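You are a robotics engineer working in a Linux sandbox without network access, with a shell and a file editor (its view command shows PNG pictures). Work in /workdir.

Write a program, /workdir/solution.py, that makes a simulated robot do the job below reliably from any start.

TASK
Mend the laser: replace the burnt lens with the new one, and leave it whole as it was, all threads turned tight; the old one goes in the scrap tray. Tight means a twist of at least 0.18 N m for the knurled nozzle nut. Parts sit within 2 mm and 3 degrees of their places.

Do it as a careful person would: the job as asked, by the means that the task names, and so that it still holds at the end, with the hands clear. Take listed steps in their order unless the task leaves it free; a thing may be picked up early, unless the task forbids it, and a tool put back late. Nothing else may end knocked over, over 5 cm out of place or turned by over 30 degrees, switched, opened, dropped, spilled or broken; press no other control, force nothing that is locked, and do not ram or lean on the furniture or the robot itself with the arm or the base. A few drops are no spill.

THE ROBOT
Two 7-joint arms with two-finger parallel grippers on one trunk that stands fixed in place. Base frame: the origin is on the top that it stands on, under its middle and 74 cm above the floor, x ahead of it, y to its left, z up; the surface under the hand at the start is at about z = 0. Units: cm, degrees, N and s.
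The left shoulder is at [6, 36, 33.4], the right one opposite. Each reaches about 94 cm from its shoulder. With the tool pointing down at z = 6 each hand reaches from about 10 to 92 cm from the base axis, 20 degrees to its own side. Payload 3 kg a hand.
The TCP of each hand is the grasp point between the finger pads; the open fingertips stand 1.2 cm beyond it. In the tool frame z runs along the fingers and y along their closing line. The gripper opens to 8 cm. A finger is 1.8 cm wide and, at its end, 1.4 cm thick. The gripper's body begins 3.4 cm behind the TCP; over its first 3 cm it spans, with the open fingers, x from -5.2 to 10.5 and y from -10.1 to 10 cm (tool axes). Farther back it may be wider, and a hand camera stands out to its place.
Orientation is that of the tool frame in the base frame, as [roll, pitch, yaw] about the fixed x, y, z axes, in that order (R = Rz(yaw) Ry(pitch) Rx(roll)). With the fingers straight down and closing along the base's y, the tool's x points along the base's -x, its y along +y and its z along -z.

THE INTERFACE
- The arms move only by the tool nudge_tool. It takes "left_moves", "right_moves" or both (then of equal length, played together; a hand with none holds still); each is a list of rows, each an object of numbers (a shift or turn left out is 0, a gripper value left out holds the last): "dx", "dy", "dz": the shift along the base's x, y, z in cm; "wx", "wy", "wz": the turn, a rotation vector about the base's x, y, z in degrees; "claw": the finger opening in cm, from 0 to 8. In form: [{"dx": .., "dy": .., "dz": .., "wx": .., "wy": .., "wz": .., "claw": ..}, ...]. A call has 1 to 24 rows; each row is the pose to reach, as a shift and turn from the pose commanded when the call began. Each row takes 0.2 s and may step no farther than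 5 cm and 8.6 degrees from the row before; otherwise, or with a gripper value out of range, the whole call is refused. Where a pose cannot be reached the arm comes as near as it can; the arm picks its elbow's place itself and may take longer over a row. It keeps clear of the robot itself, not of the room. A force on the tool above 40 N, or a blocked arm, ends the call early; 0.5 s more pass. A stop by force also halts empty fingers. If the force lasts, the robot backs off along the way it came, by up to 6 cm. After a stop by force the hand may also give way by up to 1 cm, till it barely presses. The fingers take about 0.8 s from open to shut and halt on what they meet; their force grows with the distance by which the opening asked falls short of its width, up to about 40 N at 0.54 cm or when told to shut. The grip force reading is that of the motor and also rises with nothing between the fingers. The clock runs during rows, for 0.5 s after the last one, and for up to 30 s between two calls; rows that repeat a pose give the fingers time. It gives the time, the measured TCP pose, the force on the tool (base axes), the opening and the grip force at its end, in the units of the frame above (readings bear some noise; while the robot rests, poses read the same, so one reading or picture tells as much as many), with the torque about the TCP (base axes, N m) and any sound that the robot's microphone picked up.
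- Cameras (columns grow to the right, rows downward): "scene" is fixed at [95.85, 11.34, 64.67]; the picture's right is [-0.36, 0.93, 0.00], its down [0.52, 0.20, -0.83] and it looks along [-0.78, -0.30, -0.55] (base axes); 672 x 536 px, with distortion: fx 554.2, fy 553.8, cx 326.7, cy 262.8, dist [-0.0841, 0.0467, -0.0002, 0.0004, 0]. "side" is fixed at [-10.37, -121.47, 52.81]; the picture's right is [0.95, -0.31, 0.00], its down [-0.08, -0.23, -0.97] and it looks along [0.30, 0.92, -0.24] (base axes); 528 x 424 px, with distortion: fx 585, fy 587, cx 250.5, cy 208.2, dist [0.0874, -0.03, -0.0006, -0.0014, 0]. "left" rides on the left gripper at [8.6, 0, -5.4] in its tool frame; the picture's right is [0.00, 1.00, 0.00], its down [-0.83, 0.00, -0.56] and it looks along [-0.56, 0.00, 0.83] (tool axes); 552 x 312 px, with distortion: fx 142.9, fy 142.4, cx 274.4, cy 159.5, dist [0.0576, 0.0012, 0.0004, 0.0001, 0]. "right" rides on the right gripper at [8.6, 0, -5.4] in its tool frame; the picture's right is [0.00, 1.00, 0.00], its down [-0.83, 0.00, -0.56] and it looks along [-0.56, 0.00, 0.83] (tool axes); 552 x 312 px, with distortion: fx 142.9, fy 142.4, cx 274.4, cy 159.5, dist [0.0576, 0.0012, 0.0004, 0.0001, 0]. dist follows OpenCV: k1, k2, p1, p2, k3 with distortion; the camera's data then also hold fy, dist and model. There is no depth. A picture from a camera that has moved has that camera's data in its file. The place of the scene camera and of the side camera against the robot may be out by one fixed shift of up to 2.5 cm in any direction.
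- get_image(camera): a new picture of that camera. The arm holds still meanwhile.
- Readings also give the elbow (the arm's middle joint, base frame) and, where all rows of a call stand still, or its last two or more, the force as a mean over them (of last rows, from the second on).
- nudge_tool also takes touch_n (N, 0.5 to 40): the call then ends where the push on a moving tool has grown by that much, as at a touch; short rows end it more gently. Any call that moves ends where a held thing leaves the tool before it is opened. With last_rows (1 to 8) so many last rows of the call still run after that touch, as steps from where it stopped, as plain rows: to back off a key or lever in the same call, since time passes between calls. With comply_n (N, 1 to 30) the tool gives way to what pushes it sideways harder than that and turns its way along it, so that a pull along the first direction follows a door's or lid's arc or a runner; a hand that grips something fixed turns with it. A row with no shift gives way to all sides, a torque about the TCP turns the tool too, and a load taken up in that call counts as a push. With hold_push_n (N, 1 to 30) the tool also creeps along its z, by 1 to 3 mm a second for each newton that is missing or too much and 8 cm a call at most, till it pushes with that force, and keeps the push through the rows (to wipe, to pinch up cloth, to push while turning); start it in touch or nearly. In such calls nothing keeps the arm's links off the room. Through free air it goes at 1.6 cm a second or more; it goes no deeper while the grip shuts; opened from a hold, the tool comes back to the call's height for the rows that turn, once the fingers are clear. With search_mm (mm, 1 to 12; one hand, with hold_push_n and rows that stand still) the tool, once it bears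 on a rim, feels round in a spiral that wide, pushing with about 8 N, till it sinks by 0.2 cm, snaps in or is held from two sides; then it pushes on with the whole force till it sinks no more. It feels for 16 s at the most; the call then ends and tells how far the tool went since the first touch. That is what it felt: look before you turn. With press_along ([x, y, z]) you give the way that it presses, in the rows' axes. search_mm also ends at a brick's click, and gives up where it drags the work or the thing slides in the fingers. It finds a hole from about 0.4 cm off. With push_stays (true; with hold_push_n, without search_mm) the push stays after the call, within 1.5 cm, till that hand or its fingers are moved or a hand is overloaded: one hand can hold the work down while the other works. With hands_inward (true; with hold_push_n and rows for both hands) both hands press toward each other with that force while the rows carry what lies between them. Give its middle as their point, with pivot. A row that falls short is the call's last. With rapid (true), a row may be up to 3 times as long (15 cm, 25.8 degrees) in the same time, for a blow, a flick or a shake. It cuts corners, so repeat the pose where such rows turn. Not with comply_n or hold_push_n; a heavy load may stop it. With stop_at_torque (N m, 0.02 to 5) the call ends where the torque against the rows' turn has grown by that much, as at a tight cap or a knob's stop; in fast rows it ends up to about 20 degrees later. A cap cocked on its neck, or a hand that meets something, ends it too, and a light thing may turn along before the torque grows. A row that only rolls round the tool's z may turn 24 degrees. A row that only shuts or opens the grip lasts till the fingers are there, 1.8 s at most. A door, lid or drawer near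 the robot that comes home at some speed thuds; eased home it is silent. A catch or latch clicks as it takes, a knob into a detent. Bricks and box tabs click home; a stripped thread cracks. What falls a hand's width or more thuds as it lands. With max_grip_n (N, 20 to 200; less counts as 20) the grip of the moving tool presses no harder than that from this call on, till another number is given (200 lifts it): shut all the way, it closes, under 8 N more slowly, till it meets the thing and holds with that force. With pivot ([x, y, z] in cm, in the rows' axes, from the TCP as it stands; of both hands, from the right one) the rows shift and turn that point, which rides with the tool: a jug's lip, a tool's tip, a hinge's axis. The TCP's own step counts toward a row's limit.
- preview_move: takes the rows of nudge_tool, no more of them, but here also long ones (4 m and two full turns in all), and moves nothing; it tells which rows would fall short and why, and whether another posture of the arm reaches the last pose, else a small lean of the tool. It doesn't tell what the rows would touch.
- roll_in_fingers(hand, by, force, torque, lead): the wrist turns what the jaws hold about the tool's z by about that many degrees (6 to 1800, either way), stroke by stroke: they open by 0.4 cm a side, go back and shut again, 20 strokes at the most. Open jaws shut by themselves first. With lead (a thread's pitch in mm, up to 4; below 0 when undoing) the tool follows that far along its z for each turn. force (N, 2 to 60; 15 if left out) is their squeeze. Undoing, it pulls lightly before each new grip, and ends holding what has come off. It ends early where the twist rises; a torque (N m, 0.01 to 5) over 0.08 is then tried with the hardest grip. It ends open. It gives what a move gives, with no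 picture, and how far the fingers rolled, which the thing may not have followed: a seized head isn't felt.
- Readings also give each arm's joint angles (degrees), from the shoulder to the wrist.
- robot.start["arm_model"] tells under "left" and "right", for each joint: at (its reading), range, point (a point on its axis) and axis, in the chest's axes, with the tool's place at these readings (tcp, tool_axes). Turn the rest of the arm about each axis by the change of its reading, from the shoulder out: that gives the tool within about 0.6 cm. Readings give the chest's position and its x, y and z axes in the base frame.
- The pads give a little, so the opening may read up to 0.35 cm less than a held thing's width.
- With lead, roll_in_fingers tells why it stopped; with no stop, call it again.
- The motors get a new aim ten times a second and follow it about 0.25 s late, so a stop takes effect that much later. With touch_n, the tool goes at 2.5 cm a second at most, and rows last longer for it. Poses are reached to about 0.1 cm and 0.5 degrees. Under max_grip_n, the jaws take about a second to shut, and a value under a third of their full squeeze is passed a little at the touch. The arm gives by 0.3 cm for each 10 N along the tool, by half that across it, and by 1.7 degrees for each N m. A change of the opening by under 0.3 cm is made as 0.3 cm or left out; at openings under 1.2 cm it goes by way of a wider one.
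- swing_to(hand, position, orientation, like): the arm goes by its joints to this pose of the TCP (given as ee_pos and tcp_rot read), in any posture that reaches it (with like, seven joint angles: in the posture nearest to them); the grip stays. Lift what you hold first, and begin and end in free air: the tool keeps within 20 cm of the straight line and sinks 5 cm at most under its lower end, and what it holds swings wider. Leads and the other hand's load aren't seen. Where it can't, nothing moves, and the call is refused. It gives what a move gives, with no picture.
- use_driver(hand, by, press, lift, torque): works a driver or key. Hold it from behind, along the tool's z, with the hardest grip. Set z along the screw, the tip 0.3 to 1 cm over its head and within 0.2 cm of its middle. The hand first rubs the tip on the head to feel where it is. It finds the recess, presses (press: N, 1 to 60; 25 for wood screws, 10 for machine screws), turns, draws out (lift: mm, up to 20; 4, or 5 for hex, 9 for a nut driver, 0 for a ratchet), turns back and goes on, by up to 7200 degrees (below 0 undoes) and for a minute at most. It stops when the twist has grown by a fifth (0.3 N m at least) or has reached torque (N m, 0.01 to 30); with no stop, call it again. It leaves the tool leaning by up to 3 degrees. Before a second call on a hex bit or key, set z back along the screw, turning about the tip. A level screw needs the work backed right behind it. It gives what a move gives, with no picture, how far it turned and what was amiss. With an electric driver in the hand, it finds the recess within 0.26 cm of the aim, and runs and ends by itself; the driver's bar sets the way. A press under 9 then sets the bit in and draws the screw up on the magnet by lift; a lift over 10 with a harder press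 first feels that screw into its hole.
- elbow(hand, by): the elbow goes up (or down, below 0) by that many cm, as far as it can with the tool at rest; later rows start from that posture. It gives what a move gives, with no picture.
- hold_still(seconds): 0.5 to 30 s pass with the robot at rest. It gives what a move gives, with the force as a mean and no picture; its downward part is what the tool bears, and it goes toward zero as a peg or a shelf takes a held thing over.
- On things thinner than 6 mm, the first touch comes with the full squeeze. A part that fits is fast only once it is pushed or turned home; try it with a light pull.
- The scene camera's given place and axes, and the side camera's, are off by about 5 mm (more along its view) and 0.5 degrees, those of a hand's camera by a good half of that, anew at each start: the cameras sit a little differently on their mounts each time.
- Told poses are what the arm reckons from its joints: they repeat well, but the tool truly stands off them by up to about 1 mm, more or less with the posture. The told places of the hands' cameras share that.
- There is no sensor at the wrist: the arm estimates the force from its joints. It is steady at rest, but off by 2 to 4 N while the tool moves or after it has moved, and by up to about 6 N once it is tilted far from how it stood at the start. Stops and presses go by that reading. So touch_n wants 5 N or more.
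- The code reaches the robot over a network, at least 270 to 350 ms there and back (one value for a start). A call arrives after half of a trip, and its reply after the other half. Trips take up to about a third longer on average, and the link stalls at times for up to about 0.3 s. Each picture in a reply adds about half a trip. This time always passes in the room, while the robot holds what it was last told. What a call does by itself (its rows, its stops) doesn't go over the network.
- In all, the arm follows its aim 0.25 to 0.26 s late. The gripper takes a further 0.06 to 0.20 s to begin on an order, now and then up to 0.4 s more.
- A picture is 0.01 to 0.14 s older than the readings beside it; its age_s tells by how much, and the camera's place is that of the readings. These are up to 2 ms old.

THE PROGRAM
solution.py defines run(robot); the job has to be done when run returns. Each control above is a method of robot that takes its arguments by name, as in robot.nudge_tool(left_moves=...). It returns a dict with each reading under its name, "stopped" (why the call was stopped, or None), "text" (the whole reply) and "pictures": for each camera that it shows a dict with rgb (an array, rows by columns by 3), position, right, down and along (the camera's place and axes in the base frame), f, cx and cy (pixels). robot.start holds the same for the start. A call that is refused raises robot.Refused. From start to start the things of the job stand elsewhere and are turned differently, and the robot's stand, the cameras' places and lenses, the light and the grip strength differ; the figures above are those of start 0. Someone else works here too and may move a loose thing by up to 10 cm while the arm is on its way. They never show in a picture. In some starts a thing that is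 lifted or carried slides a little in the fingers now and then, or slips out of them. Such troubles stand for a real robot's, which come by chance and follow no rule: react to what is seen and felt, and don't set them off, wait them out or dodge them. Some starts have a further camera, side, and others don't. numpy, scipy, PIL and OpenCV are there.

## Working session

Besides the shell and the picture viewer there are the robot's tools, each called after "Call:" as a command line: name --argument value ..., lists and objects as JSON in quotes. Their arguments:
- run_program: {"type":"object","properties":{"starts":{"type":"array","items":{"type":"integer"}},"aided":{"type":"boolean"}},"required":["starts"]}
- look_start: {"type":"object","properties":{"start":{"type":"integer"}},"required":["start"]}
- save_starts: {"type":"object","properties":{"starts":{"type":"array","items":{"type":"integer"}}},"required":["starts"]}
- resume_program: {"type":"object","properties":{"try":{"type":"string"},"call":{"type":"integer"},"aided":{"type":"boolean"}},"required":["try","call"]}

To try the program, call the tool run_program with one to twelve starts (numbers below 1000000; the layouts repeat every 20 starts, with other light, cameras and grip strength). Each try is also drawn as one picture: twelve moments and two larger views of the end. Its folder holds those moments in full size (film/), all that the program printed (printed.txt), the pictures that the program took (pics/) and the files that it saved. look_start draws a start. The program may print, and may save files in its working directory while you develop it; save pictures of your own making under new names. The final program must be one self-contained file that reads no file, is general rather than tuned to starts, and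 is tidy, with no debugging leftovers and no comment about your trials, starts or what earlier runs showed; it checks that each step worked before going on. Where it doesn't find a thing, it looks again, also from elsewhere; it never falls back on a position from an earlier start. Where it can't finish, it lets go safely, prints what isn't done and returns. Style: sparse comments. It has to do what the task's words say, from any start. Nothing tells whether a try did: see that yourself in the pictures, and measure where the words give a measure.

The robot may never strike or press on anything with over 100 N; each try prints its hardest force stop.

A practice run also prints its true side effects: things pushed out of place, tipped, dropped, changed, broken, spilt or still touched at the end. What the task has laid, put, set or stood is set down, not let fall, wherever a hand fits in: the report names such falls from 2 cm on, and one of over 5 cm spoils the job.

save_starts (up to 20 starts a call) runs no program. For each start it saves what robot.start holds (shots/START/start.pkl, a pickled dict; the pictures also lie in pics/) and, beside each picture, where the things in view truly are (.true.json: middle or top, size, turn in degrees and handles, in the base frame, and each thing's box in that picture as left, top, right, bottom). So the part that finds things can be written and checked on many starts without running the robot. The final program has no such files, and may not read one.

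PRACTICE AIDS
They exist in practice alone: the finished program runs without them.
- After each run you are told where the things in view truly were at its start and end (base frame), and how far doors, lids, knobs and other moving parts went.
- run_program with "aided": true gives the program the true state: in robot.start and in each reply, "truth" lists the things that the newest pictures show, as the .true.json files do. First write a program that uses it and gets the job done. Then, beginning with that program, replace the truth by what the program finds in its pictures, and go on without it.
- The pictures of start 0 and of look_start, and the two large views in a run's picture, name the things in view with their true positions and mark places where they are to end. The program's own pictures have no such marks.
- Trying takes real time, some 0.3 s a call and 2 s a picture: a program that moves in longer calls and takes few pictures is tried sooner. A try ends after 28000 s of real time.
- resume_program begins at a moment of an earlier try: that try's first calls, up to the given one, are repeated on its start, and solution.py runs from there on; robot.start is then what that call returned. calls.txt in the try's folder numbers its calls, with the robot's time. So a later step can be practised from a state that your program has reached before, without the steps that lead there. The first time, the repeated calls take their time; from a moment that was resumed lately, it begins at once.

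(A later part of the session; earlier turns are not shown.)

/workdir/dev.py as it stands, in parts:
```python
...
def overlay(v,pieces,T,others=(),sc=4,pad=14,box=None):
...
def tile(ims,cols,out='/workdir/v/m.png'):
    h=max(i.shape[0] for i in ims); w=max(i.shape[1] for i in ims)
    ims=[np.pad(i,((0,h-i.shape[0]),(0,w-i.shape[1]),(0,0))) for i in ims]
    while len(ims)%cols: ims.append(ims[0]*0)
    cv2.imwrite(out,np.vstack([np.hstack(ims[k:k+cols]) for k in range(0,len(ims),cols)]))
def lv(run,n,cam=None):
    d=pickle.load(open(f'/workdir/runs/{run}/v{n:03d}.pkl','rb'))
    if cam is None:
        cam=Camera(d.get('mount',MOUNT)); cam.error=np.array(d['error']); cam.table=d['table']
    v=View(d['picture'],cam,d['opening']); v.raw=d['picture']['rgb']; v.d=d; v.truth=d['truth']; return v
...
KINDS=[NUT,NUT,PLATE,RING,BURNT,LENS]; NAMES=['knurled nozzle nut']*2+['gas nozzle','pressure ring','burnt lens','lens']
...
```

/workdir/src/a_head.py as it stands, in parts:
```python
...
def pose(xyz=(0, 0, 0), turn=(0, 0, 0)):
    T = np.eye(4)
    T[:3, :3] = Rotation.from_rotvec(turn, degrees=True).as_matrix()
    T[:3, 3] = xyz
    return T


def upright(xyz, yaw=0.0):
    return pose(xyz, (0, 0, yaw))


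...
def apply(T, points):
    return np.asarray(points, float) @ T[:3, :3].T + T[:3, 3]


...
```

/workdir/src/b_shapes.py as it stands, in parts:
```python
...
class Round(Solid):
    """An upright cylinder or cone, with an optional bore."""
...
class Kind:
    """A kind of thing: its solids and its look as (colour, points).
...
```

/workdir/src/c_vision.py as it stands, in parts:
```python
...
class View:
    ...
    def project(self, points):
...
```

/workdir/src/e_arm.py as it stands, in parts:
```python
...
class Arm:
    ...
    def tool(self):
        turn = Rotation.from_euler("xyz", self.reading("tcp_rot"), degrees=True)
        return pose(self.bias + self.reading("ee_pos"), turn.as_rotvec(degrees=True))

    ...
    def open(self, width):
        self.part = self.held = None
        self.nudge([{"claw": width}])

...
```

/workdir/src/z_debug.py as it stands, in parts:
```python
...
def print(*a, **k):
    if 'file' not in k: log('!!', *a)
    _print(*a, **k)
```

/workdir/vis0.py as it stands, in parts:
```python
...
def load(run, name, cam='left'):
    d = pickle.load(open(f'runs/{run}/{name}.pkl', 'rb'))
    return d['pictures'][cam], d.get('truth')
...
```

```bash
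cd /workdir; cut -c1-220 runs/019_start1/printed.txt
```

```text
s [25.99, -0.37, 11.83] [-180.0, -0.2, 94.2] [0.4, -0.1, 1.9] [0.25, 0.1, -0.4] [-38.0, -16.4, 105.3, 151.6, 34.6, 28.6, -49.2] 
s [25.99, -0.39, 11.84] [180.0, -0.2, 100.0] [3.4, -0.5, 2.1] [0.1, 0.33, -0.31] [-37.3, -17.4, 104.8, 151.4, 36.3, 29.2, -44.6] 
s [25.99, -0.38, 11.84] [180.0, -0.1, 105.1] [2.0, -0.3, -0.7] [-0.01, 0.28, -0.2] [-36.6, -18.3, 104.3, 151.3, 37.9, 29.6, -40.6] 
s [25.99, -0.38, 11.84] [180.0, 0.0, 110.2] [1.9, -2.0, -1.1] [0.24, 0.17, -0.17] [-36.0, -19.2, 103.9, 151.2, 39.5, 30.0, -36.6] 
s [25.99, -0.38, 11.84] [-180.0, 0.0, 115.2] [-0.2, -3.0, 1.3] [0.27, -0.06, -0.04] [-35.4, -20.1, 103.5, 151.1, 41.0, 30.5, -32.6] 
s [25.98, -0.36, 11.84] [180.0, 0.0, 119.9] [0.6, -2.7, 1.0] [0.23, 0.01, -0.31] [-34.9, -21.0, 103.2, 150.9, 42.3, 31.1, -28.9] 
s [25.97, -0.36, 11.84] [-180.0, 0.0, 125.0] [2.3, -2.4, 0.4] [0.21, 0.21, -0.42] [-34.4, -21.9, 102.8, 150.8, 43.7, 31.7, -24.7] 
s [25.97, -0.36, 11.84] [179.9, 0.1, 130.2] [1.8, -0.4, 1.8] [0.06, 0.2, -0.32] [-33.8, -22.9, 102.5, 150.7, 45.2, 32.3, -20.5] 
s [25.97, -0.36, 11.84] [-179.9, 0.2, 135.1] [0.9, -1.6, 2.3] [0.14, 0.11, -0.22] [-33.4, -23.8, 102.2, 150.5, 46.6, 32.9, -16.5] 
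s [25.98, -0.38, 11.85] [-180.0, 0.2, 140.2] [1.5, -0.4, 0.7] [0.03, 0.19, -0.1] [-33.0, -24.8, 101.9, 150.3, 47.9, 33.6, -12.3] 
s [25.99, -0.39, 11.85] [179.9, -0.2, 145.2] [1.0, -1.0, 0.6] [0.05, 0.22, -0.03] [-32.8, -26.0, 101.7, 149.9, 48.8, 34.8, -8.0] 
s [25.99, -0.39, 11.85] [179.9, -0.1, 149.8] [-0.3, -0.9, 0.8] [0.18, 0.09, -0.32] [-32.5, -26.9, 101.5, 149.8, 50.0, 35.5, -4.1] 
s [25.99, -0.39, 11.85] [179.9, -0.1, 154.9] [1.3, -1.7, -0.9] [0.28, 0.17, -0.42] [-32.1, -27.9, 101.2, 149.7, 51.1, 36.1, 0.2] 
s [25.98, -0.38, 11.85] [-179.9, 0.0, 160.0] [1.3, -1.1, -0.7] [0.15, 0.2, -0.29] [-31.8, -28.7, 100.9, 149.6, 52.5, 36.6, 4.5] 
s [25.98, -0.39, 11.85] [179.9, 0.1, 164.9] [1.2, -0.4, -0.6] [0.11, 0.09, -0.32] [-31.2, -30.3, 100.6, 149.4, 54.0, 37.7, 8.5] 
s [25.96, -0.39, 11.84] [179.9, -0.1, 170.0] [-1.1, -1.5, 0.7] [0.22, -0.1, -0.14] [-31.1, -31.2, 100.4, 149.2, 54.9, 38.6, 12.9] 
s [25.97, -0.39, 11.84] [179.9, -0.1, 174.9] [0.8, -3.1, 1.8] [0.25, 0.08, -0.08] [-30.8, -32.2, 100.2, 149.1, 55.9, 39.3, 17.3] 
s [25.96, -0.4, 11.84] [179.9, 0.0, 179.6] [-0.1, -2.8, 2.0] [0.33, 0.06, -0.19] [-30.5, -33.1, 100.0, 149.0, 56.8, 40.0, 21.4] 
s [25.92, -0.42, 11.83] [179.9, -0.1, -175.2] [0.0, -2.5, 1.3] [0.16, -0.03, -0.43] [-30.2, -34.0, 99.8, 148.9, 57.7, 40.7, 26.0] 
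s [25.93, -0.43, 11.84] [179.9, 0.1, -169.9] [2.8, -0.9, 2.2] [0.17, 0.18, -0.4] [-30.0, -35.0, 99.6, 148.8, 58.6, 41.4, 30.8] 
s [25.91, -0.44, 11.84] [-179.8, -0.1, -165.0] [-0.7, -2.5, 1.2] [0.11, 0.24, -0.34] [-29.8, -35.6, 99.4, 148.8, 59.7, 41.9, 35.0] 
s [25.97, -0.43, 11.83] [-180.0, -0.1, -159.9] [0.8, -0.7, -0.8] [0.09, 0.15, -0.22] [-29.7, -36.7, 99.2, 148.5, 60.3, 42.8, 39.7] 
s [25.96, -0.44, 11.83] [179.9, 0.0, -154.8] [0.0, -1.0, -1.7] [0.17, 0.05, -0.05] [-29.4, -38.3, 98.9, 148.3, 61.6, 44.1, 44.1] 
s [25.96, -0.44, 11.83] [179.9, 0.0, -150.3] [-0.6, 0.4, 0.2] [-0.02, -0.04, -0.2] [-29.2, -39.0, 98.8, 148.2, 62.2, 44.7, 48.2] 
back [26.01, -0.36, 11.77] [179.9, -0.1, 90.2] [3.4, -0.8, -5.0] [0.12, -0.02, -0.04] [-38.5, -15.8, 105.7, 151.9, 33.8, 27.9, -52.6] 
fwd [25.95, -0.48, 11.84] [-180.0, 0.0, -149.8] [1.5, -1.5, -0.4] [0.18, 0.29, 0.0] [-29.1, -39.4, 98.7, 148.2, 62.7, 45.0, 48.5] 
back [26.0, -0.35, 11.8] [179.9, -0.1, 89.8] [2.3, -0.2, -4.4] [-0.12, 0.19, -0.08] [-38.2, -16.1, 105.5, 151.8, 34.3, 28.2, -53.3] 
fwd [25.95, -0.44, 11.84] [-179.8, 0.0, -150.4] [-0.2, 0.9, -1.8] [-0.11, 0.15, -0.05] [-28.9, -39.4, 98.7, 148.3, 62.8, 44.8, 47.8] 
back [25.98, -0.35, 11.8] [-179.9, -0.1, 90.3] [3.8, -2.9, -6.1] [0.17, -0.01, -0.03] [-38.2, -16.1, 105.4, 151.7, 34.3, 28.4, -52.9] 
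fwd [25.93, -0.43, 11.88] [-179.9, 0.0, -149.8] [-0.1, -1.3, -0.8] [0.18, 0.01, -0.11] [-28.8, -40.2, 98.4, 148.2, 63.4, 45.6, 48.2] 
```

```bash
cd /workdir; for s in 1 3 4; do echo == $s; grep -E "true held|measure_grip.*(support|held)|feel_in|lower<install|!!|== " runs/017_start$s/log.txt | sed -e 's/ F \[.*el \[[^]]*\]//' | cut -c1-190; done
```

```text
== 1
[26|18] == hunt new lens
[44|28] == transfer nozzle nut
[138|60] == transfer nozzle nut
[233|94] == transfer gas nozzle
[269|110] == transfer pressure ring
[322|137] == transfer burnt lens
[347|149] look 17 look<discard<transfer lag [0.02 0.07 0.04] true held [ 0.19 -0.08  1.11] tilt 0
[357|154] == transfer new lens
[384|168] look 20 measure_grip<pick_up<transfer lag [ 0.01 -0.04  0.02] true held [0.08 0.06 1.1 ] tilt 0
[384|168]    fit <genexpr><measure_grip<pick_up at [ 24.   -30.38   0.04] d [-0.01  0.01  0.  ] [ 0.  0. -0.] support 0.90
[384|168]    fit <genexpr><measure_grip<pick_up at [ 23.96 -30.44   0.  ] d [-0.08  0.    0.04] [ 0.12 -0.07 -0.  ] support 0.88
[384|168] -> measure_grip new lens None held [-0.05  0.01  2.06] tilt 0.1 [([24.1, -30.3, 1.0], 108.0, 0)]
[395|173] look 21 measure_grip<install<transfer lag [-0.03 -0.   -0.02] true held [-0.    0.1   1.14] tilt 0
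[395|173]    fit <genexpr><measure_grip<install at [25.93 -5.95  8.36] d [-0.    0.02  0.02] [ 0.  0. -0.] support 0.94
[395|173]    fit <genexpr><measure_grip<install at [25.9  -6.09  8.28] d [-0.13 -0.    0.1 ] [ 0.01 -0.29  0.  ] support 0.80
[395|173] -> measure_grip new lens None held [-0.05  0.03  2.08] tilt 0.1 [([26.0, -5.9, 9.3], 137.0, 0)]
[399|175]    l lower<install<transfer [25.83 -6.    8.09] yaw -89.8 tilt 0.4 stopped in row 8 (left hand): the force on the tool changed by as much as was asked 
[402|178] == transfer pressure ring
[418|189] look 24 measure_grip<pick_up<transfer lag [ 0.02  0.02 -0.  ] true held [0.05 0.14 1.09] tilt 0
[418|189]    fit <genexpr><measure_grip<pick_up at [25.95  7.83 -0.01] d [-0.06 -0.01  0.  ] [ 0.  0. -0.] support 0.87
[418|189]    fit <genexpr><measure_grip<pick_up at [25.95  7.75 -0.07] d [-0.14 -0.01  0.06] [ 0.06 -0.14 -0.  ] support 0.91
[418|189] -> measure_grip pressure ring None held [-0.01 -0.01  1.99] tilt 0.1 [([26.1, 7.9, 0.9], -90.0, 0)]
[428|194] look 25 measure_grip<install<transfer lag [-0.01 -0.01 -0.  ] true held [0.04 0.13 1.09] tilt 0
[428|194]    fit <genexpr><measure_grip<install at [25.85 -6.05  9.69] d [-0.   -0.    0.01] [ 0.  0. -0.] support 0.83
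[428|194]    fit <genexpr><measure_grip<install at [25.86 -6.19  9.62] d [-0.12  0.01  0.08] [ 0.04 -0.4   0.  ] support 0.85
[428|194] -> measure_grip pressure ring None held [-0.01 -0.02  2.  ] tilt 0.1 [([26.0, -6.0, 10.6], -90.0, 0)]
[434|197]    l lower<install<transfer [25.88 -6.01  9.23] yaw -89.8 tilt 0.4 stopped in row 9 (left hand): the force on the tool changed by as much as was asked 
[437|200] == transfer gas nozzle
[458|212] look 28 measure_grip<pick_up<transfer lag [ 0.   -0.02 -0.01] true held [-0.24 -0.07 -0.1 ] tilt 0
[458|212]    fit <genexpr><measure_grip<pick_up at [41.95 16.08 -0.01] d [-0.05  0.05  0.  ] [-0.  0. -0.] support 1.00
[458|212]    fit <genexpr><measure_grip<pick_up at [41.95 16.07 -0.01] d [-0.06  0.04  0.01] [-0.11  0.12 -0.12] support 1.00
[458|212] -> measure_grip gas nozzle None held [-0.08  0.04  2.9 ] tilt 0.4 [([42.1, 16.0, 3.0], -89.0, 0)]
[463|214] !! the gas nozzle slipped; trying again
[463|214] == recover gas nozzle
[466|216] == hunt gas nozzle
[508|240] look 35 measure_grip<pick_up<transfer lag [-0.01 -0.02 -0.  ] true held [ 0.09 -0.07 -0.03] tilt 0
[508|240]    fit <genexpr><measure_grip<pick_up at [41.25 16.22  0.01] d [-0.05  0.01 -0.  ] [-0.   -0.    0.21] support 0.95
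[508|240]    fit <genexpr><measure_grip<pick_up at [41.28 16.23  0.05] d [-0.01  0.   -0.04] [-0.07  0.06  0.15] support 0.99
[508|240] -> measure_grip gas nozzle None held [-0.06 -0.    2.95] tilt 0.3 [([41.4, 16.3, 3.0], -87.0, 0)]
[521|246] look 36 measure_grip<install<transfer lag [-0.02  0.01 -0.03] true held [-0.12 -0.03 -0.13] tilt 0
[521|246]    fit <genexpr><measure_grip<install at [25.86 -5.96 13.04] d [ 0.    0.   -0.03] [0.   0.   0.07] support 0.90
[521|246]    fit <genexpr><measure_grip<install at [25.81 -5.96 13.06] d [ 0.04  0.01 -0.04] [0.03 0.08 0.03] support 0.97
[521|246] -> measure_grip gas nozzle None held [-0.06  0.    2.93] tilt 0.3 [([25.9, -6.0, 16.1], 90.0, 0)]
[532|251]    l lower<install<transfer [25.8  -5.98 11.93] yaw 0.4 tilt 0.2 stopped in row 20 (left hand): the force on the tool changed by as much as was asked 
[536|254] == transfer nozzle nut
[552|264] look 39 measure_grip<pick_up<transfer lag [0.   0.01 0.02] true held [-0.08  0.18  0.82] tilt 0
[552|264]    fit <genexpr><measure_grip<pick_up at [33.91  7.91  0.03] d [-0.09 -0.01  0.  ] [0. 0. 0.] support 0.64
[552|264]    fit <genexpr><measure_grip<pick_up at [33.92  7.88  0.01] d [-0.14 -0.    0.02] [ 0.01  0.62 -0.  ] support 0.67
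[552|264] -> measure_grip nozzle nut None held [-0.08 -0.01  1.59] tilt 0.2 [([34.1, 7.9, 0.8], 13.0, 0), ([34.1, -22.0, 0.8], -10.0, 0)]
[560|268] look 40 measure_grip<install<transfer lag [0.01 0.01 0.01] true held [-0.01  0.08  0.83] tilt 0
[560|268]    fit <genexpr><measure_grip<install at [25.82 -0.47 13.03] d [0.   0.01 0.  ] [ 0.  0. -0.] support 0.76
[560|268]    fit <genexpr><measure_grip<install at [25.82 -0.2  13.18] d [ 0.21  0.01 -0.14] [ 0.01  2.16 -0.  ] support 0.85
[560|268] -> measure_grip nozzle nut None held [-0.08  0.    1.6 ] tilt 0.2 [([25.9, -0.4, 13.8], 13.0, 0), ([34.1, -22.0, 0.8], -10.0, 0)]
[565|270]    l lower<install<transfer [25.89 -0.45 12.03] yaw -89.7 tilt 0.2 stopped in row 9 (left hand): the force on the tool changed by as much as was asked 
[685|312] == transfer nozzle nut
[704|324] look 43 measure_grip<pick_up<transfer lag [0.01 0.   0.01] true held [0.02 0.13 0.79] tilt 0
[704|324]    fit <genexpr><measure_grip<pick_up at [ 33.99 -21.98   0.02] d [-0.03  0.02  0.  ] [ 0.  0. -0.] support 0.49
[704|324]    fit <genexpr><measure_grip<pick_up at [ 34.01 -21.98   0.02] d [-0.07  0.04  0.  ] [ 0.03  1.39 -0.  ] support 0.63
[704|324] -> measure_grip nozzle nut None held [0.03 0.02 1.57] tilt 0.3 [([26.0, -0.5, 10.6], -27.0, 0), ([34.1, -22.0, 0.8], -10.0, 0)]
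[712|328] look 44 measure_grip<install<transfer lag [-0.01  0.   -0.01] true held [0.   0.11 0.78] tilt 0
[712|328]    fit <genexpr><measure_grip<install at [ 25.81 -11.46  13.  ] d [-0.   -0.01  0.01] [ 0.  0. -0.] support 0.66
[712|328]    fit <genexpr><measure_grip<install at [ 25.84 -11.28  13.11] d [ 0.12 -0.01 -0.1 ] [ 0.01  2.47 -0.  ] support 0.83
[712|328] -> measure_grip nozzle nut None held [0.22 0.01 1.47] tilt 2.8 [([26.0, -0.5, 10.6], -27.0, 0), ([25.9, -11.5, 13.8], -10.0, 0)]
[716|330]    l lower<install<transfer [ 25.89 -11.64  12.69] yaw -99.8 tilt 0.2 stopped in row 4 (left hand): the force on the tool changed by as much as was asked 
[718|331]    l lower<install<transfer [ 25.87 -11.64  12.69] yaw -99.8 tilt 0.2 stopped in row 4 (left hand): the force on the tool changed by as much as was asked 
[722|332]    l feel_in<install<transfer [ 25.89 -11.45  12.02] yaw -99.7 tilt 0.1 stopped in row 3 (left hand): it sank and bears again, or is held from two sides ['the left tool went since 
[865|387] !! The lens is replaced and the head is whole and tight.
== 3
[25|18] == hunt new lens
[42|28] == transfer nozzle nut
[134|60] == transfer nozzle nut
[228|94] == transfer gas nozzle
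[262|110] == transfer pressure ring
[316|137] == transfer burnt lens
[340|149] look 17 look<discard<transfer lag [-0.02  0.01  0.03] true held [ 0.03 -0.06  1.11] tilt 0
[349|154] == transfer new lens
[373|166] look 20 measure_grip<pick_up<transfer lag [-0.02  0.01 -0.01] true held [0.05 0.01 0.94] tilt 0
[373|166]    fit <genexpr><measure_grip<pick_up at [14.57 -8.72 -0.01] d [-0.14 -0.02 -0.  ] [ 0. -0. -0.] support 0.87
[373|166]    fit <genexpr><measure_grip<pick_up at [14.47 -8.73  0.04] d [-0.04 -0.03 -0.05] [ 0.02 -0.03 -0.  ] support 0.90
[373|166] -> measure_grip new lens None held [-0.12 -0.02  1.95] tilt 0.2 [([14.4, -8.7, 1.0], 91.0, 0)]
[383|171] look 21 measure_grip<install<transfer lag [-0.01  0.01 -0.  ] true held [ 0.07 -0.06  0.98] tilt 0
[383|171]    fit <genexpr><measure_grip<install at [26.06 -5.99  8.32] d [0.   0.03 0.01] [ 0. -0. -0.] support 0.89
[383|171]    fit <genexpr><measure_grip<install at [26.05 -6.13  8.23] d [-0.11  0.01  0.1 ] [ 0.04 -0.93  0.  ] support 0.91
[383|171] -> measure_grip new lens None held [-0.12  0.01  1.96] tilt 0.2 [([26.0, -5.8, 9.3], 1.0, 0)]
[388|173]    l lower<install<transfer [26.02 -6.    7.92] yaw -90.4 tilt 0.1 stopped in row 10 (left hand): the force on the tool changed by as much as was asked 
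[391|176] == transfer pressure ring
[408|188] look 24 measure_grip<pick_up<transfer lag [ 0.01 -0.02  0.  ] true held [0.1  0.02 1.05] tilt 0
[408|188]    fit <genexpr><measure_grip<pick_up at [41.97 17.77 -0.  ] d [-0.06 -0.01  0.  ] [0. 0. 0.] support 0.96
[408|188]    fit <genexpr><measure_grip<pick_up at [41.97 17.72 -0.04] d [-0.1  -0.    0.03] [ 0.06 -0.09  0.  ] support 0.98
[408|188] -> measure_grip pressure ring None held [-0.13 -0.01  1.95] tilt 0.1 [([42.0, 18.0, 0.9], -90.0, 0)]
[418|193] look 25 measure_grip<install<transfer lag [-0.02 -0.02  0.02] true held [0.   0.03 1.1 ] tilt 0
[418|193]    fit <genexpr><measure_grip<install at [25.95 -6.03  9.67] d [-0.   -0.01 -0.02] [0. 0. 0.] support 0.81
[418|193]    fit <genexpr><measure_grip<install at [25.95 -6.07  9.65] d [-0.06 -0.01 -0.  ] [ 0.07  0.66 -0.  ] support 0.80
[418|193] -> measure_grip pressure ring None held [-0.13 -0.01  1.93] tilt 0.1 [([26.0, -5.9, 10.5], -91.0, 0)]
[427|198]    l lower<install<transfer [26.01 -5.95  9.2 ] yaw -90.1 tilt 0.2 stopped in row 9 (left hand): the force on the tool changed by as much as was asked 
[429|201] == transfer gas nozzle
[447|212] look 28 measure_grip<pick_up<transfer lag [ 0.02 -0.    0.01] true held [ 0.03 -0.03 -0.17] tilt 0
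[447|212]    fit <genexpr><measure_grip<pick_up at [35.96  5.95  0.01] d [-0.06 -0.01 -0.  ] [-0.    0.    0.12] support 0.97
[447|212]    fit <genexpr><measure_grip<pick_up at [36.    5.98  0.04] d [-0.04 -0.01 -0.03] [-0.13  0.4   0.08] support 0.99
[447|212] -> measure_grip gas nozzle None held [-0.04 -0.03  2.82] tilt 0.1 [([36.0, 6.0, 3.0], -50.0, 0)]
[456|217] look 29 measure_grip<install<transfer lag [ 0.   -0.01 -0.01] true held [ 0.03 -0.02 -0.16] tilt 0
[456|217]    fit <genexpr><measure_grip<install at [26.04 -6.02 13.03] d [ 0.    0.02 -0.02] [-0.    0.    0.43] support 0.94
[456|217]    fit <genexpr><measure_grip<install at [26.08 -6.01 13.05] d [ 0.04  0.01 -0.04] [-0.03  0.09  0.43] support 0.97
[456|217] -> measure_grip gas nozzle None held [-0.04 -0.01  2.81] tilt 0.1 [([26.1, -6.0, 16.0], -90.0, 0)]
[464|220]    l lower<install<transfer [26.08 -6.02 11.83] yaw -169.8 tilt 0.2 stopped in row 19 (left hand): the force on the tool changed by as much as was asked 
[467|223] == transfer nozzle nut
[482|232] look 32 measure_grip<pick_up<transfer lag [-0.01 -0.01 -0.02] true held [0.14 0.01 0.81] tilt 0
[482|232]    fit <genexpr><measure_grip<pick_up at [40.16  9.77 -0.03] d [-0.18 -0.01 -0.  ] [ 0. -0.  0.] support 0.55
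[482|232]    fit <genexpr><measure_grip<pick_up at [40.1   9.87  0.04] d [-0.05 -0.02 -0.07] [-0.   -0.61  0.  ] support 0.58
[482|232] -> measure_grip nozzle nut None held [-0.24 -0.01  1.64] tilt 0.2 [([40.0, 10.1, 0.8], 14.0, 0), ([34.1, -22.0, 0.8], -11.0, 0)]
[489|236] look 33 measure_grip<install<transfer lag [ 0.01 -0.01 -0.01] true held [ 0.04 -0.04  0.77] tilt 0
[489|236]    fit <genexpr><measure_grip<install at [26.07 -0.52 12.91] d [0.   0.01 0.02] [-0. -0.  0.] support 0.59
[489|236]    fit <genexpr><measure_grip<install at [26.04 -0.47 12.95] d [ 0.13  0.01 -0.01] [ 0.   -2.21 -0.  ] support 0.73
[489|236] -> measure_grip nozzle nut None held [-0.24 -0.    1.66] tilt 0.2 [([25.9, -0.3, 13.8], 14.0, 0), ([34.1, -22.0, 0.8], -11.0, 0)]
[497|241]    l lower<install<transfer [25.97 -0.3  12.65] yaw -59.8 tilt 0.5 stopped in row 5 (left hand): the force on the tool changed by as much as was asked 
[498|242]    l lower<install<transfer [25.94 -0.36 12.66] yaw -59.9 tilt 0.6 stopped in row 3 (left hand): the force on the tool changed by as much as was asked 
[503|243]    l feel_in<install<transfer [26.01 -0.5  11.97] yaw -60.0 tilt 0.1 stopped in row 3 (left hand): the force on the tool passed its limit at 40 N (the readings are from after the  
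[597|276] == transfer nozzle nut
[618|290] look 36 measure_grip<pick_up<transfer lag [-0.    0.   -0.02] true held [0.12 0.13 0.81] tilt 0
[618|290]    fit <genexpr><measure_grip<pick_up at [ 34.25 -22.13  -0.03] d [-0.15 -0.04 -0.  ] [-0. -0. -0.] support 0.79
[618|290]    fit <genexpr><measure_grip<pick_up at [ 34.09 -22.02   0.1 ] d [ 0.07  0.01 -0.13] [ 0.01 -1.16  0.  ] support 0.87
[618|290] -> measure_grip nozzle nut None held [-0.1  -0.04  1.63] tilt 0.0 [([26.0, -0.5, 10.6], -25.0, 0), ([34.1, -21.9, 0.8], -12.0, 0)]
[625|294] look 37 measure_grip<install<transfer lag [-0.01 -0.02 -0.02] true held [ 0.11 -0.01  0.74] tilt 0
[625|294]    fit <genexpr><measure_grip<install at [ 25.98 -11.5   13.03] d [ 0.   -0.   -0.02] [-0. -0.  0.] support 0.65
[625|294]    fit <genexpr><measure_grip<install at [ 25.64 -11.37  13.25] d [ 0.33  0.   -0.24] [-0.    1.24  0.  ] support 0.88
[625|294] -> measure_grip nozzle nut None held [ 0.27 -0.04  1.39] tilt 1.2 [([26.0, -0.5, 10.6], -25.0, 0), ([25.8, -11.4, 13.9], -12.0, 0)]
[631|297]    l lower<install<transfer [ 26.21 -11.6   12.61] yaw -20.2 tilt 0.2 stopped in row 4 (left hand): the force on the tool changed by as much as was asked 
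[633|298]    l lower<install<transfer [ 26.17 -11.6   12.  ] yaw -19.9 tilt 0.1 stopped in row 7 (left hand): the force on the tool changed by as much as was asked 
[840|377] !! The lens is replaced and the head is whole and tight.
== 4
[25|18] == hunt new lens
[78|53] == transfer nozzle nut
[172|85] == transfer nozzle nut
[269|120] == transfer gas nozzle
[302|136] == transfer pressure ring
[336|154] == transfer burnt lens
[387|182] == transfer burnt lens
[410|196] look 25 look<discard<transfer lag [-0.03  0.02  0.02] true held [-0.04 -0.05  0.94] tilt 0
[419|201] == transfer new lens
[483|236] look 30 measure_grip<pick_up<transfer lag [-0.01 -0.03  0.01] true held [-0.07 -0.15  1.03] tilt 0
[483|236]    fit <genexpr><measure_grip<pick_up at [ 28.24 -25.94   0.01] d [-0.07 -0.08 -0.  ] [-0. -0. -0.] support 0.88
[483|236]    fit <genexpr><measure_grip<pick_up at [ 28.05 -25.78  -0.15] d [-0.26 -0.04  0.16] [-0.08 -1.58 -0.  ] support 0.81
[483|236] -> measure_grip new lens None held [-0.09 -0.08  2.01] tilt 0.3 [([28.3, -25.9, 1.0], 81.0, 0)]
[494|241] look 31 measure_grip<install<transfer lag [0.01 0.   0.03] true held [ 0.11 -0.    1.07] tilt 0
[494|241]    fit <genexpr><measure_grip<install at [ 20.95 -11.1    8.44] d [-0.    0.03  0.01] [-0.  0. -0.] support 0.81
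[494|241]    fit <genexpr><measure_grip<install at [ 20.95 -11.32   8.32] d [-0.19  0.03  0.14] [ 0.01 -0.75 -0.  ] support 0.91
[494|241] -> measure_grip new lens None held [-0.09 -0.05  2.03] tilt 0.3 [([21.0, -10.9, 9.4], -139.0, 0)]
[499|243]    l lower<install<transfer [ 20.92 -11.05   8.01] yaw -90.0 tilt 0.4 stopped in row 9 (left hand): the force on the tool changed by as much as was asked 
[503|246] == transfer pressure ring
[516|256] look 34 measure_grip<pick_up<transfer lag [0.01 0.01 0.01] true held [0.1  0.02 1.14] tilt 0
[516|256]    fit <genexpr><measure_grip<pick_up at [19.93  3.94  0.01] d [-0.02 -0.06  0.  ] [ 0.  0. -0.] support 0.91
[516|256]    fit <genexpr><measure_grip<pick_up at [19.92  3.91 -0.01] d [-0.05 -0.06  0.02] [ 0.12 -0.08 -0.  ] support 0.91
[516|256] -> measure_grip pressure ring None held [-0.05 -0.06  2.03] tilt 0.3 [([20.0, 4.1, 0.9], -90.0, 0)]
[526|261] look 35 measure_grip<install<transfer lag [ 0.01 -0.    0.05] true held [ 0.08 -0.    1.22] tilt 0
[526|261]    fit <genexpr><measure_grip<install at [ 20.94 -11.14   9.7 ] d [-0.   -0.02 -0.  ] [ 0.  0. -0.] support 0.78
[526|261]    fit <genexpr><measure_grip<install at [ 20.94 -11.16   9.7 ] d [-0.06 -0.01 -0.  ] [ 0.04  0.97 -0.  ] support 0.87
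[526|261] -> measure_grip pressure ring None held [-0.05 -0.07  2.03] tilt 0.3 [([21.0, -11.0, 10.5], -90.0, 0)]
[534|266]    l lower<install<transfer [ 21.04 -11.06   9.32] yaw -89.9 tilt 0.3  
[537|269] == transfer gas nozzle
[554|279] look 38 measure_grip<pick_up<transfer lag [-0.01 -0.01  0.01] true held [-0.15  0.09 -0.12] tilt 0
[554|279]    fit <genexpr><measure_grip<pick_up at [36.02  1.95  0.01] d [-0.05 -0.04 -0.  ] [0.   0.   0.18] support 0.98
[554|279]    fit <genexpr><measure_grip<pick_up at [36.01  1.96  0.02] d [-0.06 -0.03 -0.01] [-0.01  0.37  0.26] support 0.98
[554|279] -> measure_grip gas nozzle None held [-0.05 -0.05  2.87] tilt 0.3 [([36.1, 2.1, 3.0], -110.0, 0)]
[562|283] look 39 measure_grip<install<transfer lag [-0.01  0.02 -0.01] true held [-0.15  0.   -0.14] tilt 0
[562|283]    fit <genexpr><measure_grip<install at [ 20.95 -11.08  12.99] d [ 0.    0.01 -0.  ] [0.   0.   0.08] support 0.97
[562|283]    fit <genexpr><measure_grip<install at [ 20.92 -11.07  13.  ] d [-0.01  0.03 -0.01] [-0.01  0.51  0.21] support 0.98
[562|283] -> measure_grip gas nozzle None held [-0.05 -0.05  2.87] tilt 0.3 [([21.0, -11.0, 16.0], -90.0, 0)]
[569|285]    l lower<install<transfer [ 20.89 -11.05  11.89] yaw 30.2 tilt 0.2 stopped in row 20 (left hand): the force on the tool changed by as much as was asked 
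[573|288] == transfer nozzle nut
[588|297] look 42 measure_grip<pick_up<transfer lag [-0.02 -0.02  0.03] true held [0.28 0.06 0.84] tilt 0
[588|297]    fit <genexpr><measure_grip<pick_up at [29.91  5.87  0.03] d [-0.08 -0.03  0.  ] [ 0.  0. -0.] support 0.65
[588|297]    fit <genexpr><measure_grip<pick_up at [29.91  5.92  0.06] d [-0.05 -0.03 -0.02] [ 0.01  0.77 -0.  ] support 0.65
[588|297] -> measure_grip nozzle nut None held [-0.05 -0.03  1.6 ] tilt 0.0 [([30.0, 6.2, 0.8], 47.0, 0), ([34.1, -25.9, 0.8], -4.0, 0)]
[596|301] look 43 measure_grip<install<transfer lag [ 0.02 -0.02  0.02] true held [0.22 0.03 0.78] tilt 0
[596|301]    fit <genexpr><measure_grip<install at [20.94 -5.67 13.07] d [0.   0.   0.01] [0. 0. 0.] support 0.71
[596|301]    fit <genexpr><measure_grip<install at [20.92 -5.27 13.31] d [ 0.33 -0.02 -0.23] [-0.    2.73  0.  ] support 0.88
[596|301] -> measure_grip nozzle nut None held [ 0.35 -0.04  1.37] tilt 2.7 [([21.0, -5.4, 13.9], 47.0, 0), ([34.1, -25.9, 0.8], -4.0, 0)]
[603|306]    l lower<install<transfer [20.87 -5.92 12.67] yaw -90.1 tilt 0.4 stopped in row 3 (left hand): the force on the tool changed by as much as was asked 
[605|307]    l lower<install<transfer [20.93 -5.92 12.67] yaw -90.1 tilt 0.1 stopped in row 5 (left hand): the force on the tool changed by as much as was asked 
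[610|308]    l feel_in<install<transfer [20.94 -5.68 12.01] yaw -90.0 tilt 0.0 stopped in row 3 (left hand): it sank and bears again, or is held from two sides ['the left tool went since the
[769|368] !! Stopped: a nut does not come tight. Not done: fit the nozzle nut; fit the nozzle nut; check the head
```

```bash
cd /workdir; cat dev.py
```

```text
import sys,pickle,glob,time,json
src=''.join(open(f).read() for f in sorted(glob.glob('/workdir/src/[a-d]_*.py')))
exec(src)
np.set_printoptions(precision=3,suppress=True,linewidth=200)
MOUNT=np.eye(4); a_=np.arctan2(0.56,0.8285)
MOUNT[:3]=np.array([[0,1,0],[-np.cos(a_),0,-np.sin(a_)],[-np.sin(a_),0,np.cos(a_)],[8.6,0,-5.4]]).T
def mkview(run,name,cam,opening=8.0,side='left'):
    d=pickle.load(open(f'/workdir/runs/{run}/{name}.pkl','rb')); p=d['pictures'][side]
    T=np.eye(4); T[:3]=np.array([p[k] for k in ("right","down","along","position")]).T
    v=View(p,cam,T@inv(MOUNT),opening); v.truth=d.get('truth'); v.raw=p['rgb']; return v
def overlay(v,pieces,T,others=(),sc=4,pad=14,box=None):
    P,D=visible_outline(v,pieces,T,others); uv=v.project(apply(T,P))
    lo=np.maximum(uv.min(0)-pad,0).astype(int); hi=np.minimum(uv.max(0)+pad,v.size).astype(int)
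    if box is not None: lo,hi=np.array(box[:2]),np.array(box[2:])
    im=v.raw[lo[1]:hi[1],lo[0]:hi[0],::-1].copy()
    im[~v.open[lo[1]:hi[1],lo[0]:hi[0]],2]+=20
    im=cv2.resize(im,None,fx=sc,fy=sc,interpolation=cv2.INTER_CUBIC)
    for u in (uv-lo+0.5)*sc-0.5: cv2.circle(im,tuple(np.rint(u).astype(int)),1,(0,0,255),-1)
    return im
def tile(ims,cols,out='/workdir/v/m.png'):
    h=max(i.shape[0] for i in ims); w=max(i.shape[1] for i in ims)
    ims=[np.pad(i,((0,h-i.shape[0]),(0,w-i.shape[1]),(0,0))) for i in ims]
    while len(ims)%cols: ims.append(ims[0]*0)
    cv2.imwrite(out,np.vstack([np.hstack(ims[k:k+cols]) for k in range(0,len(ims),cols)]))
def lv(run,n,cam=None):
    d=pickle.load(open(f'/workdir/runs/{run}/v{n:03d}.pkl','rb'))
    if cam is None:
        cam=Camera(d.get('mount',MOUNT)); cam.error=np.array(d['error']); cam.table=d['table']
    v=View(d['picture'],cam,d['opening']); v.raw=d['picture']['rgb']; v.d=d; v.truth=d['truth']; return v
def show(vs,cols=2,sc=1.5,box=None):
    ims=[]
    for v in vs:
        im=v.raw[...,::-1]
        if box: im=im[box[1]:box[3],box[0]:box[2]]
        ims.append(cv2.resize(np.ascontiguousarray(im),None,fx=sc,fy=sc,interpolation=cv2.INTER_CUBIC))
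    tile(ims,cols)
import os
KINDS=[NUT,NUT,PLATE,RING,BURNT,LENS]; NAMES=['knurled nozzle nut']*2+['gas nozzle','pressure ring','burnt lens','lens']
def cases(pattern='016_start*'):
    out=[]
    for run in sorted(glob.glob('/workdir/runs/'+pattern)):
        run=os.path.basename(run); C={}
        for f in sorted(glob.glob(f'/workdir/runs/{run}/v*.pkl')):
            d=pickle.load(open(f,'rb'))
            if d.get('tag'):
                c=C.setdefault(d['tag'][0],dict(run=run,idx=d['tag'][0],drop=[],over=[],close=[]))
                c[d['tag'][1]].append(int(f[-7:-4])); c['head']=d['head']
                if d['tag'][1]=='close':
                    c['parts']=d['parts']; p=d['parts'][c['idx']][0][:3,3]+(0,0,KINDS[c['idx']].height/2)
                    ts=[t for t in d['truth'] if t['name']==NAMES[c['idx']]]
                    if ts and 'centre' not in c:
                        t=min(ts,key=lambda t:norm(t['centre']-p)); c['centre']=np.array(t['centre']); c['tilt']=t['tilt']
        out+=[c for c in C.values() if 'centre' in c]
    return out
def crop(v,p,r=3.8,size=150):
    uv=v.project(p); h=int(np.clip(r*v.focal[0]/apply(inv(v.frame()),p)[2],8,80)); u=np.rint(uv).astype(int)
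    im=np.pad(v.raw[...,::-1],((200,200),(200,200),(0,0)))[u[1]+200-h:u[1]+200+h,u[0]+200-h:u[0]+200+h]
    return cv2.resize(np.ascontiguousarray(im),(size,size),interpolation=cv2.INTER_CUBIC) if im.size else np.zeros((size,size,3),np.uint8)
```

```bash
cd /workdir; cat > /tmp/n1.py <<'EOF'
exec(open('/workdir/dev.py').read())
ims=[]
for run,n in [('017_start4',42),('017_start4',43),('017_start3',32),('017_start3',33),('017_start1',43),('017_start1',44)]:
    v=lv(run,n); d=v.d
    held=pose((0,0,1.6),(0,180,0))
    c=v.project(apply(v.tool,(0,0,0.6))).astype(int)
    im=overlay(v,[(NUT,held)],v.tool,sc=8,box=(c[0]-34,c[1]-26,c[0]+34,c[1]+30))
    im=(255*(im/255.)**0.6).astype(np.uint8)
    ims.append(im)
tile(ims,3)
EOF
python3 /tmp/n1.py
```

```text
(no output)
```

View /workdir/v/m.png

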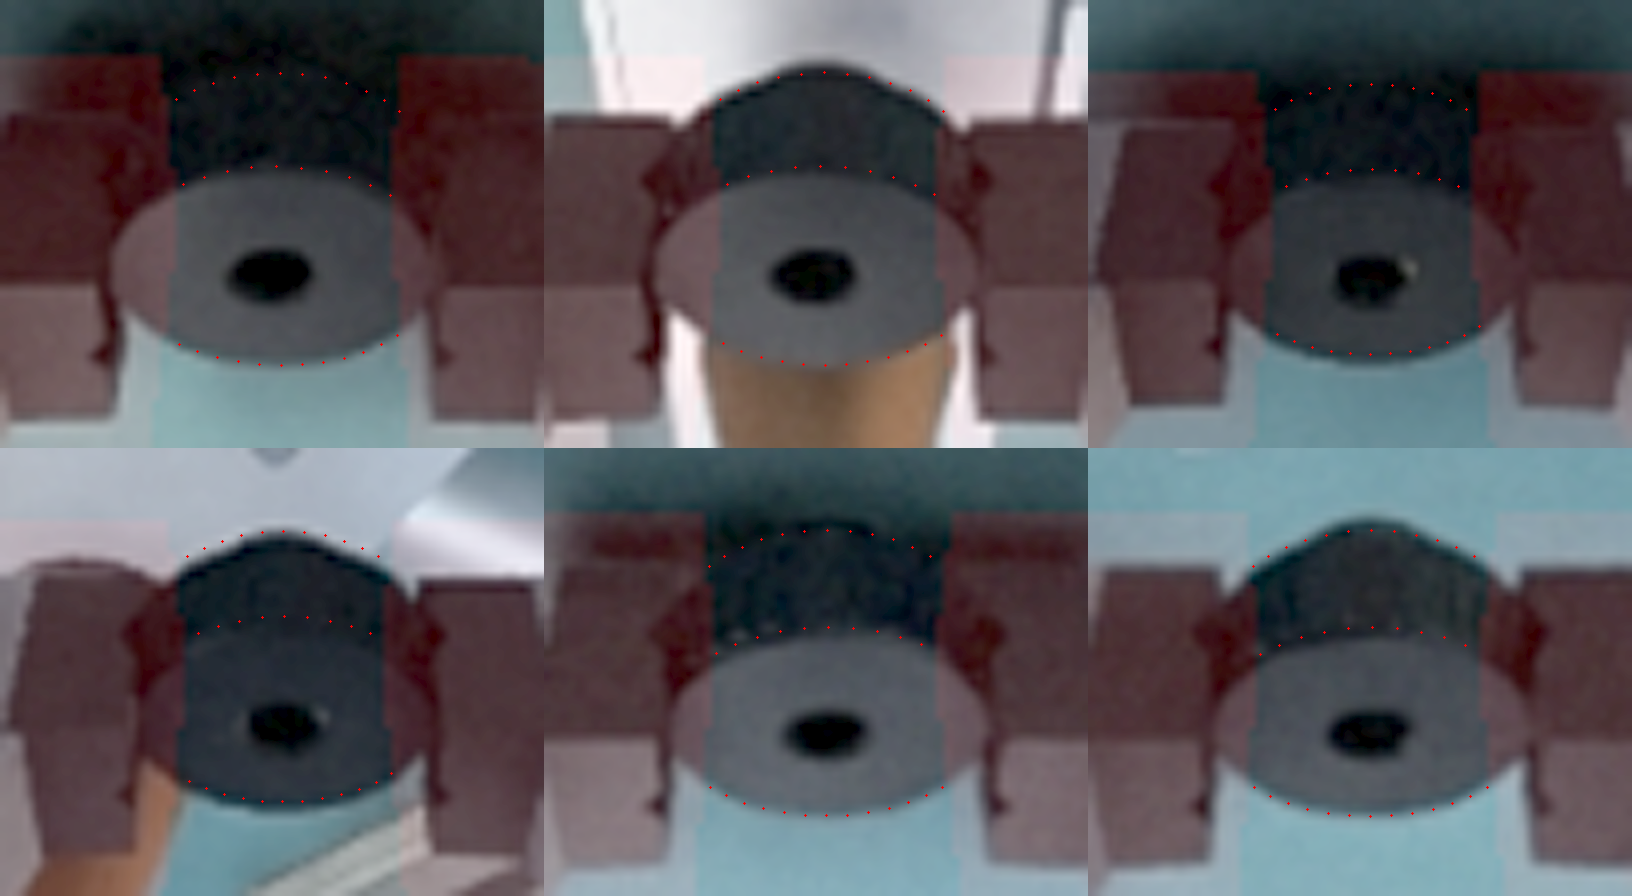

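```bash
cd /workdir; cat > /tmp/n2.py <<'EOF'
exec(open('/workdir/dev.py').read())
V=[]
for f in sorted(glob.glob('/workdir/runs/01[27]_*/v*.pkl')):
    d=pickle.load(open(f,'rb'))
    if d.get('part')=='nozzle nut' and 'measure_grip' in d['where']:
        v=lv(f.split('/')[-2],int(f[-7:-4])); v.name=f[14:]
        ts=[np.array(t['centre']) for t in d['truth'] or [] if t['name'].startswith('knurled')]
        if not ts: continue
        v.true=min((apply(inv(v.tool),c) for c in ts),key=norm)
        if norm(v.true)<3: V.append(v)
print(len(V))
def ev(kind,slack=(0.6,0.15,1e-3,1e-3,1e-3,1e-3),verbose=False):
    out=[]
    for v in V:
        held=pose((0,0,v.true[2]+0.8),(0,180,0))
        T,s=fit([v],[(kind,held)],v.tool,slack,reaches=(5,3,2,1.5,1.5))
        h=inv(v.tool)@T@held
        out.append((s,h[0,3]-v.true[0],h[1,3]-v.true[1],h[2,3]-held[2,3]))
        if verbose: print(v.name,v.d['where'][13:20],np.array(out[-1]),v.true)
    out=np.array(out); return out.mean(0),out.std(0)
print('old',ev(NUT))
for rt in (1.15,1.2,1.25):
  for rh in (0.3,0.35):
    k=Kind([Round(0, 0.65, 0.75, edges=""), Round(0.65, 1.54, 1.28,edges="sides"),Round(1.4,1.54,rt,bore=rh,edges="top")],[])
    print(rt,rh,ev(k))
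EOF
python3 /tmp/n2.py
```

```text
44
old (array([ 0.799, -0.144, -0.   , -0.   ]), array([0.156, 0.184, 0.095, 0.   ]))
1.15 0.3 (array([ 0.572, -0.226, -0.003, -0.   ]), array([0.089, 0.125, 0.107, 0.   ]))
1.15 0.35 (array([ 0.618, -0.226, -0.002, -0.   ]), array([0.09 , 0.122, 0.101, 0.   ]))
1.2 0.3 (array([ 0.704, -0.216,  0.001, -0.   ]), array([0.112, 0.118, 0.103, 0.   ]))
1.2 0.35 (array([ 0.787, -0.219, -0.003, -0.   ]), array([0.094, 0.119, 0.097, 0.   ]))
1.25 0.3 (array([ 0.776, -0.18 , -0.005, -0.   ]), array([0.1  , 0.12 , 0.095, 0.   ]))
1.25 0.35 (array([ 0.823, -0.187, -0.003, -0.   ]), array([0.118, 0.125, 0.099, 0.   ]))
```

```bash
cd /workdir; cat > /tmp/n3.py <<'EOF'
exec(open('/workdir/dev.py').read())
from collections import Counter
D=[]
for f in sorted(glob.glob('/workdir/runs/01[267]_*/v*.pkl')):
    d=pickle.load(open(f,'rb'))
    w=d['where']
    if not d['truth'] : continue
    if 'follow' in w or 'measure_grip<pick' in w or 'refine' in w or 'pick_up' in w:
        v=lv(f.split('/')[-2],int(f[-7:-4])); v.name=f[14:]
        ts=[t for t in d['truth'] if 'centre' in t and t['name'] in NAMES and t['centre'][2]<3.1 and t['tilt']<2]
        if not ts: continue
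        t=min(ts,key=lambda t:norm((t['centre']-v.tool[:3,3])[:2]))
        if norm((t['centre']-v.tool[:3,3])[:2])<1.5 and t['name']!='burnt lens':
            D.append((v,t,'grip' if d['part'] else 'look'))
print(Counter((t['name'],k) for v,t,k in D))
def ev(kind,name):
    for mode in ('look','grip'):
        out=[]
        for v,t,k in D:
            if t['name']!=name or k!=mode: continue
            T0=upright((t['centre'][0],t['centre'][1],0),t['yaw']+90)
            T,s=fit([v],[(kind,np.eye(4))],T0,ON_TABLE[:5] + (1e-3 if kind.round else 5,))
            e=v.tool[:3,:3].T@(T-T0)[:3,3]; out.append((s,e[0],e[1]))
        out=np.array(out); print('  ',name,mode,len(out),'mean',out.mean(0),'med',np.median(out,0),'std',out.std(0))
if __name__=='__main__':
    for k,n in zip(KINDS,NAMES):
        if n!='burnt lens': ev(k,n)
    for h in (1.54,1.6,1.66):
      for e in ('sides','sides bottom'):
        print(h,e); ev(Kind([Round(0, 0.65, 0.75, edges=""), Round(0.65, h, 1.28,edges=e),Round(1.4,h,1.24,bore=0.35,edges="top")],[]),NAMES[0])
EOF
python3 /tmp/n3.py
```

```text
Counter({('lens', 'look'): 61, ('knurled nozzle nut', 'look'): 29, ('knurled nozzle nut', 'grip'): 23, ('lens', 'grip'): 22, ('gas nozzle', 'look'): 15, ('pressure ring', 'look'): 14, ('gas nozzle', 'grip'): 12, ('pressure ring', 'grip'): 11})
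   knurled nozzle nut look 29 mean [ 0.895 -0.002 -0.026] med [ 0.89   0.018 -0.037] std [0.038 0.08  0.092]
   knurled nozzle nut grip 23 mean [ 0.827 -0.129 -0.008] med [ 0.919 -0.1    0.012] std [0.149 0.136 0.111]
   knurled nozzle nut look 29 mean [ 0.895 -0.002 -0.026] med [ 0.89   0.018 -0.037] std [0.038 0.08  0.092]
   knurled nozzle nut grip 23 mean [ 0.827 -0.129 -0.008] med [ 0.919 -0.1    0.012] std [0.149 0.136 0.111]
   gas nozzle look 15 mean [ 0.963 -0.006 -0.007] med [ 0.978 -0.025  0.008] std [0.039 0.137 0.077]
   gas nozzle grip 12 mean [ 0.928 -0.047 -0.001] med [ 0.935 -0.091  0.009] std [0.056 0.105 0.078]
   pressure ring look 14 mean [ 0.904 -0.039 -0.089] med [ 0.91  -0.056 -0.102] std [0.025 0.093 0.053]
   pressure ring grip 11 mean [ 0.896 -0.068 -0.089] med [ 0.883 -0.059 -0.081] std [0.051 0.113 0.055]
   lens look 61 mean [ 0.904 -0.041 -0.026] med [ 0.917 -0.041 -0.012] std [0.045 0.069 0.06 ]
   lens grip 22 mean [ 0.879 -0.112 -0.024] med [ 0.891 -0.148 -0.021] std [0.082 0.094 0.077]
1.54 sides
   knurled nozzle nut look 29 mean [ 0.818 -0.035 -0.027] med [ 0.831 -0.015 -0.037] std [0.071 0.083 0.098]
   knurled nozzle nut grip 23 mean [ 0.831 -0.189 -0.021] med [ 0.826 -0.18  -0.013] std [0.101 0.126 0.107]
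1.54 sides bottom
   knurled nozzle nut look 29 mean [ 0.848 -0.021 -0.028] med [ 0.86  -0.004 -0.041] std [0.059 0.083 0.095]
   knurled nozzle nut grip 23 mean [ 0.688 -0.136 -0.037] med [ 0.712 -0.133 -0.038] std [0.115 0.116 0.123]
1.6 sides
   knurled nozzle nut look 29 mean [ 0.834  0.018 -0.028] med [ 0.836  0.039 -0.039] std [0.064 0.084 0.096]
   knurled nozzle nut grip 23 mean [ 0.821 -0.079 -0.017] med [ 0.826 -0.07  -0.013] std [0.111 0.115 0.114]
1.6 sides bottom
   knurled nozzle nut look 29 mean [ 0.864  0.008 -0.024] med [ 0.865  0.018 -0.031] std [0.057 0.081 0.093]
   knurled nozzle nut grip 23 mean [ 0.788 -0.093 -0.019] med [ 0.789 -0.071 -0.012] std [0.061 0.103 0.107]
1.66 sides
   knurled nozzle nut look 29 mean [ 0.854  0.07  -0.028] med [ 0.863  0.094 -0.038] std [0.058 0.084 0.094]
   knurled nozzle nut grip 23 mean [ 0.82   0.023 -0.019] med [ 0.818  0.021 -0.013] std [0.125 0.104 0.107]
1.66 sides bottom
   knurled nozzle nut look 29 mean [ 0.875  0.04  -0.023] med [ 0.875  0.045 -0.028] std [0.05  0.082 0.092]
   knurled nozzle nut grip 23 mean [ 0.795 -0.009 -0.023] med [ 0.797 -0.011 -0.015] std [0.072 0.099 0.101]
```

```bash
cd /workdir; cat ed.py; cat /tmp/a5.py; cat /tmp/a6.py
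```

```text
def sub(f,a,b,c=1):
    f={'a':'src/a_head.py','b':'src/b_shapes.py','c':'src/c_vision.py','d':'src/d_room.py','e':'src/e_arm.py','f':'src/f_job.py','z':'src/z_debug.py'}.get(f,f)
    s=open(f).read(); assert s.count(a)>=1,(f,a)
    if c==1: assert s.count(a)==1,('many',f,a)
    open(f,'w').write(s.replace(a,b))
exec(open('/workdir/dev.py').read())
C=pickle.load(open('/tmp/C.pkl','rb'))
def things_of(c):
    return [(BODY,c['head'])]+[(k,p[0]) for i,(k,p) in enumerate(zip(KINDS+[TRAY],c['parts'])) if i!=c['idx'] and p[0] is not None]
def resting_places(kind,head,things):
    centres=np.r_[grid(np.arange(-10,70,0.5),np.arange(-55,55,0.5),kind.waist), apply(head,grid(np.arange(-9,9.1,0.5),np.arange(-11,11.1,0.5),np.arange(2,15,1.0)))]
    d=distance_to(things,centres)
    return centres[(d>0.2)&((d<kind.waist+1.8)|(centres[:,2]==kind.waist))]
if __name__=='__main__':
  for k,c in enumerate(C):
    if c['centre'][2]<0: continue
    kind=KINDS[c['idx']]; vs=[lv(c['run'],n) for n in c['over']]; t=time.time()
    cs=resting_places(kind,c['head'],things_of(c)); out=[]
    for p,_ in zip(patches(vs,kind,cs),range(4)):
        e=p-c['centre']; out.append(('OK ' if norm(e[:2])<2 else '')+str((e if norm(e[:2])<2 else p).round(1))+' %.2f'%likeness(vs,kind.look,p[None])[0])
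    print(k,c['idx'],c['tilt'],c['centre'],*out,'%.1fs'%(time.time()-t))
exec(open('/tmp/a5.py').read().split("if __name__")[0])
sel=[int(a) for a in sys.argv[1:]]
ims=[]
for k,c in enumerate(C):
    if c['centre'][2]<0 or (sel and k not in sel): continue
    kind=KINDS[c['idx']]; vs=[lv(c['run'],n) for n in c['close']]; t=time.time(); th=things_of(c)
    cs=resting_places(kind,c['head'],th); cs=cs[norm(cs[:,:2]-c['centre'][:2],axis=1)<4]
    p=next(patches(vs,kind,cs),None)
    if p is None: print(k,'no patch'); continue
    T,s=fit_lying(vs,kind,p,th)
    e=apply(T,(0,0,kind.height/2))-c['centre']; tt=min(c['tilt'],180-c['tilt']) if c['idx']>3 else c['tilt']
    print(k,c['idx'],'tilt',c['tilt'],'got %.0f'%tilt_of(T),'BAD' if abs(tilt_of(T)-tt)>10 or norm(e)>0.5 else '','patch',(p-c['centre']).round(1),'err',e.round(2),*DBG[:4],'%.1fs'%(time.time()-t))
```

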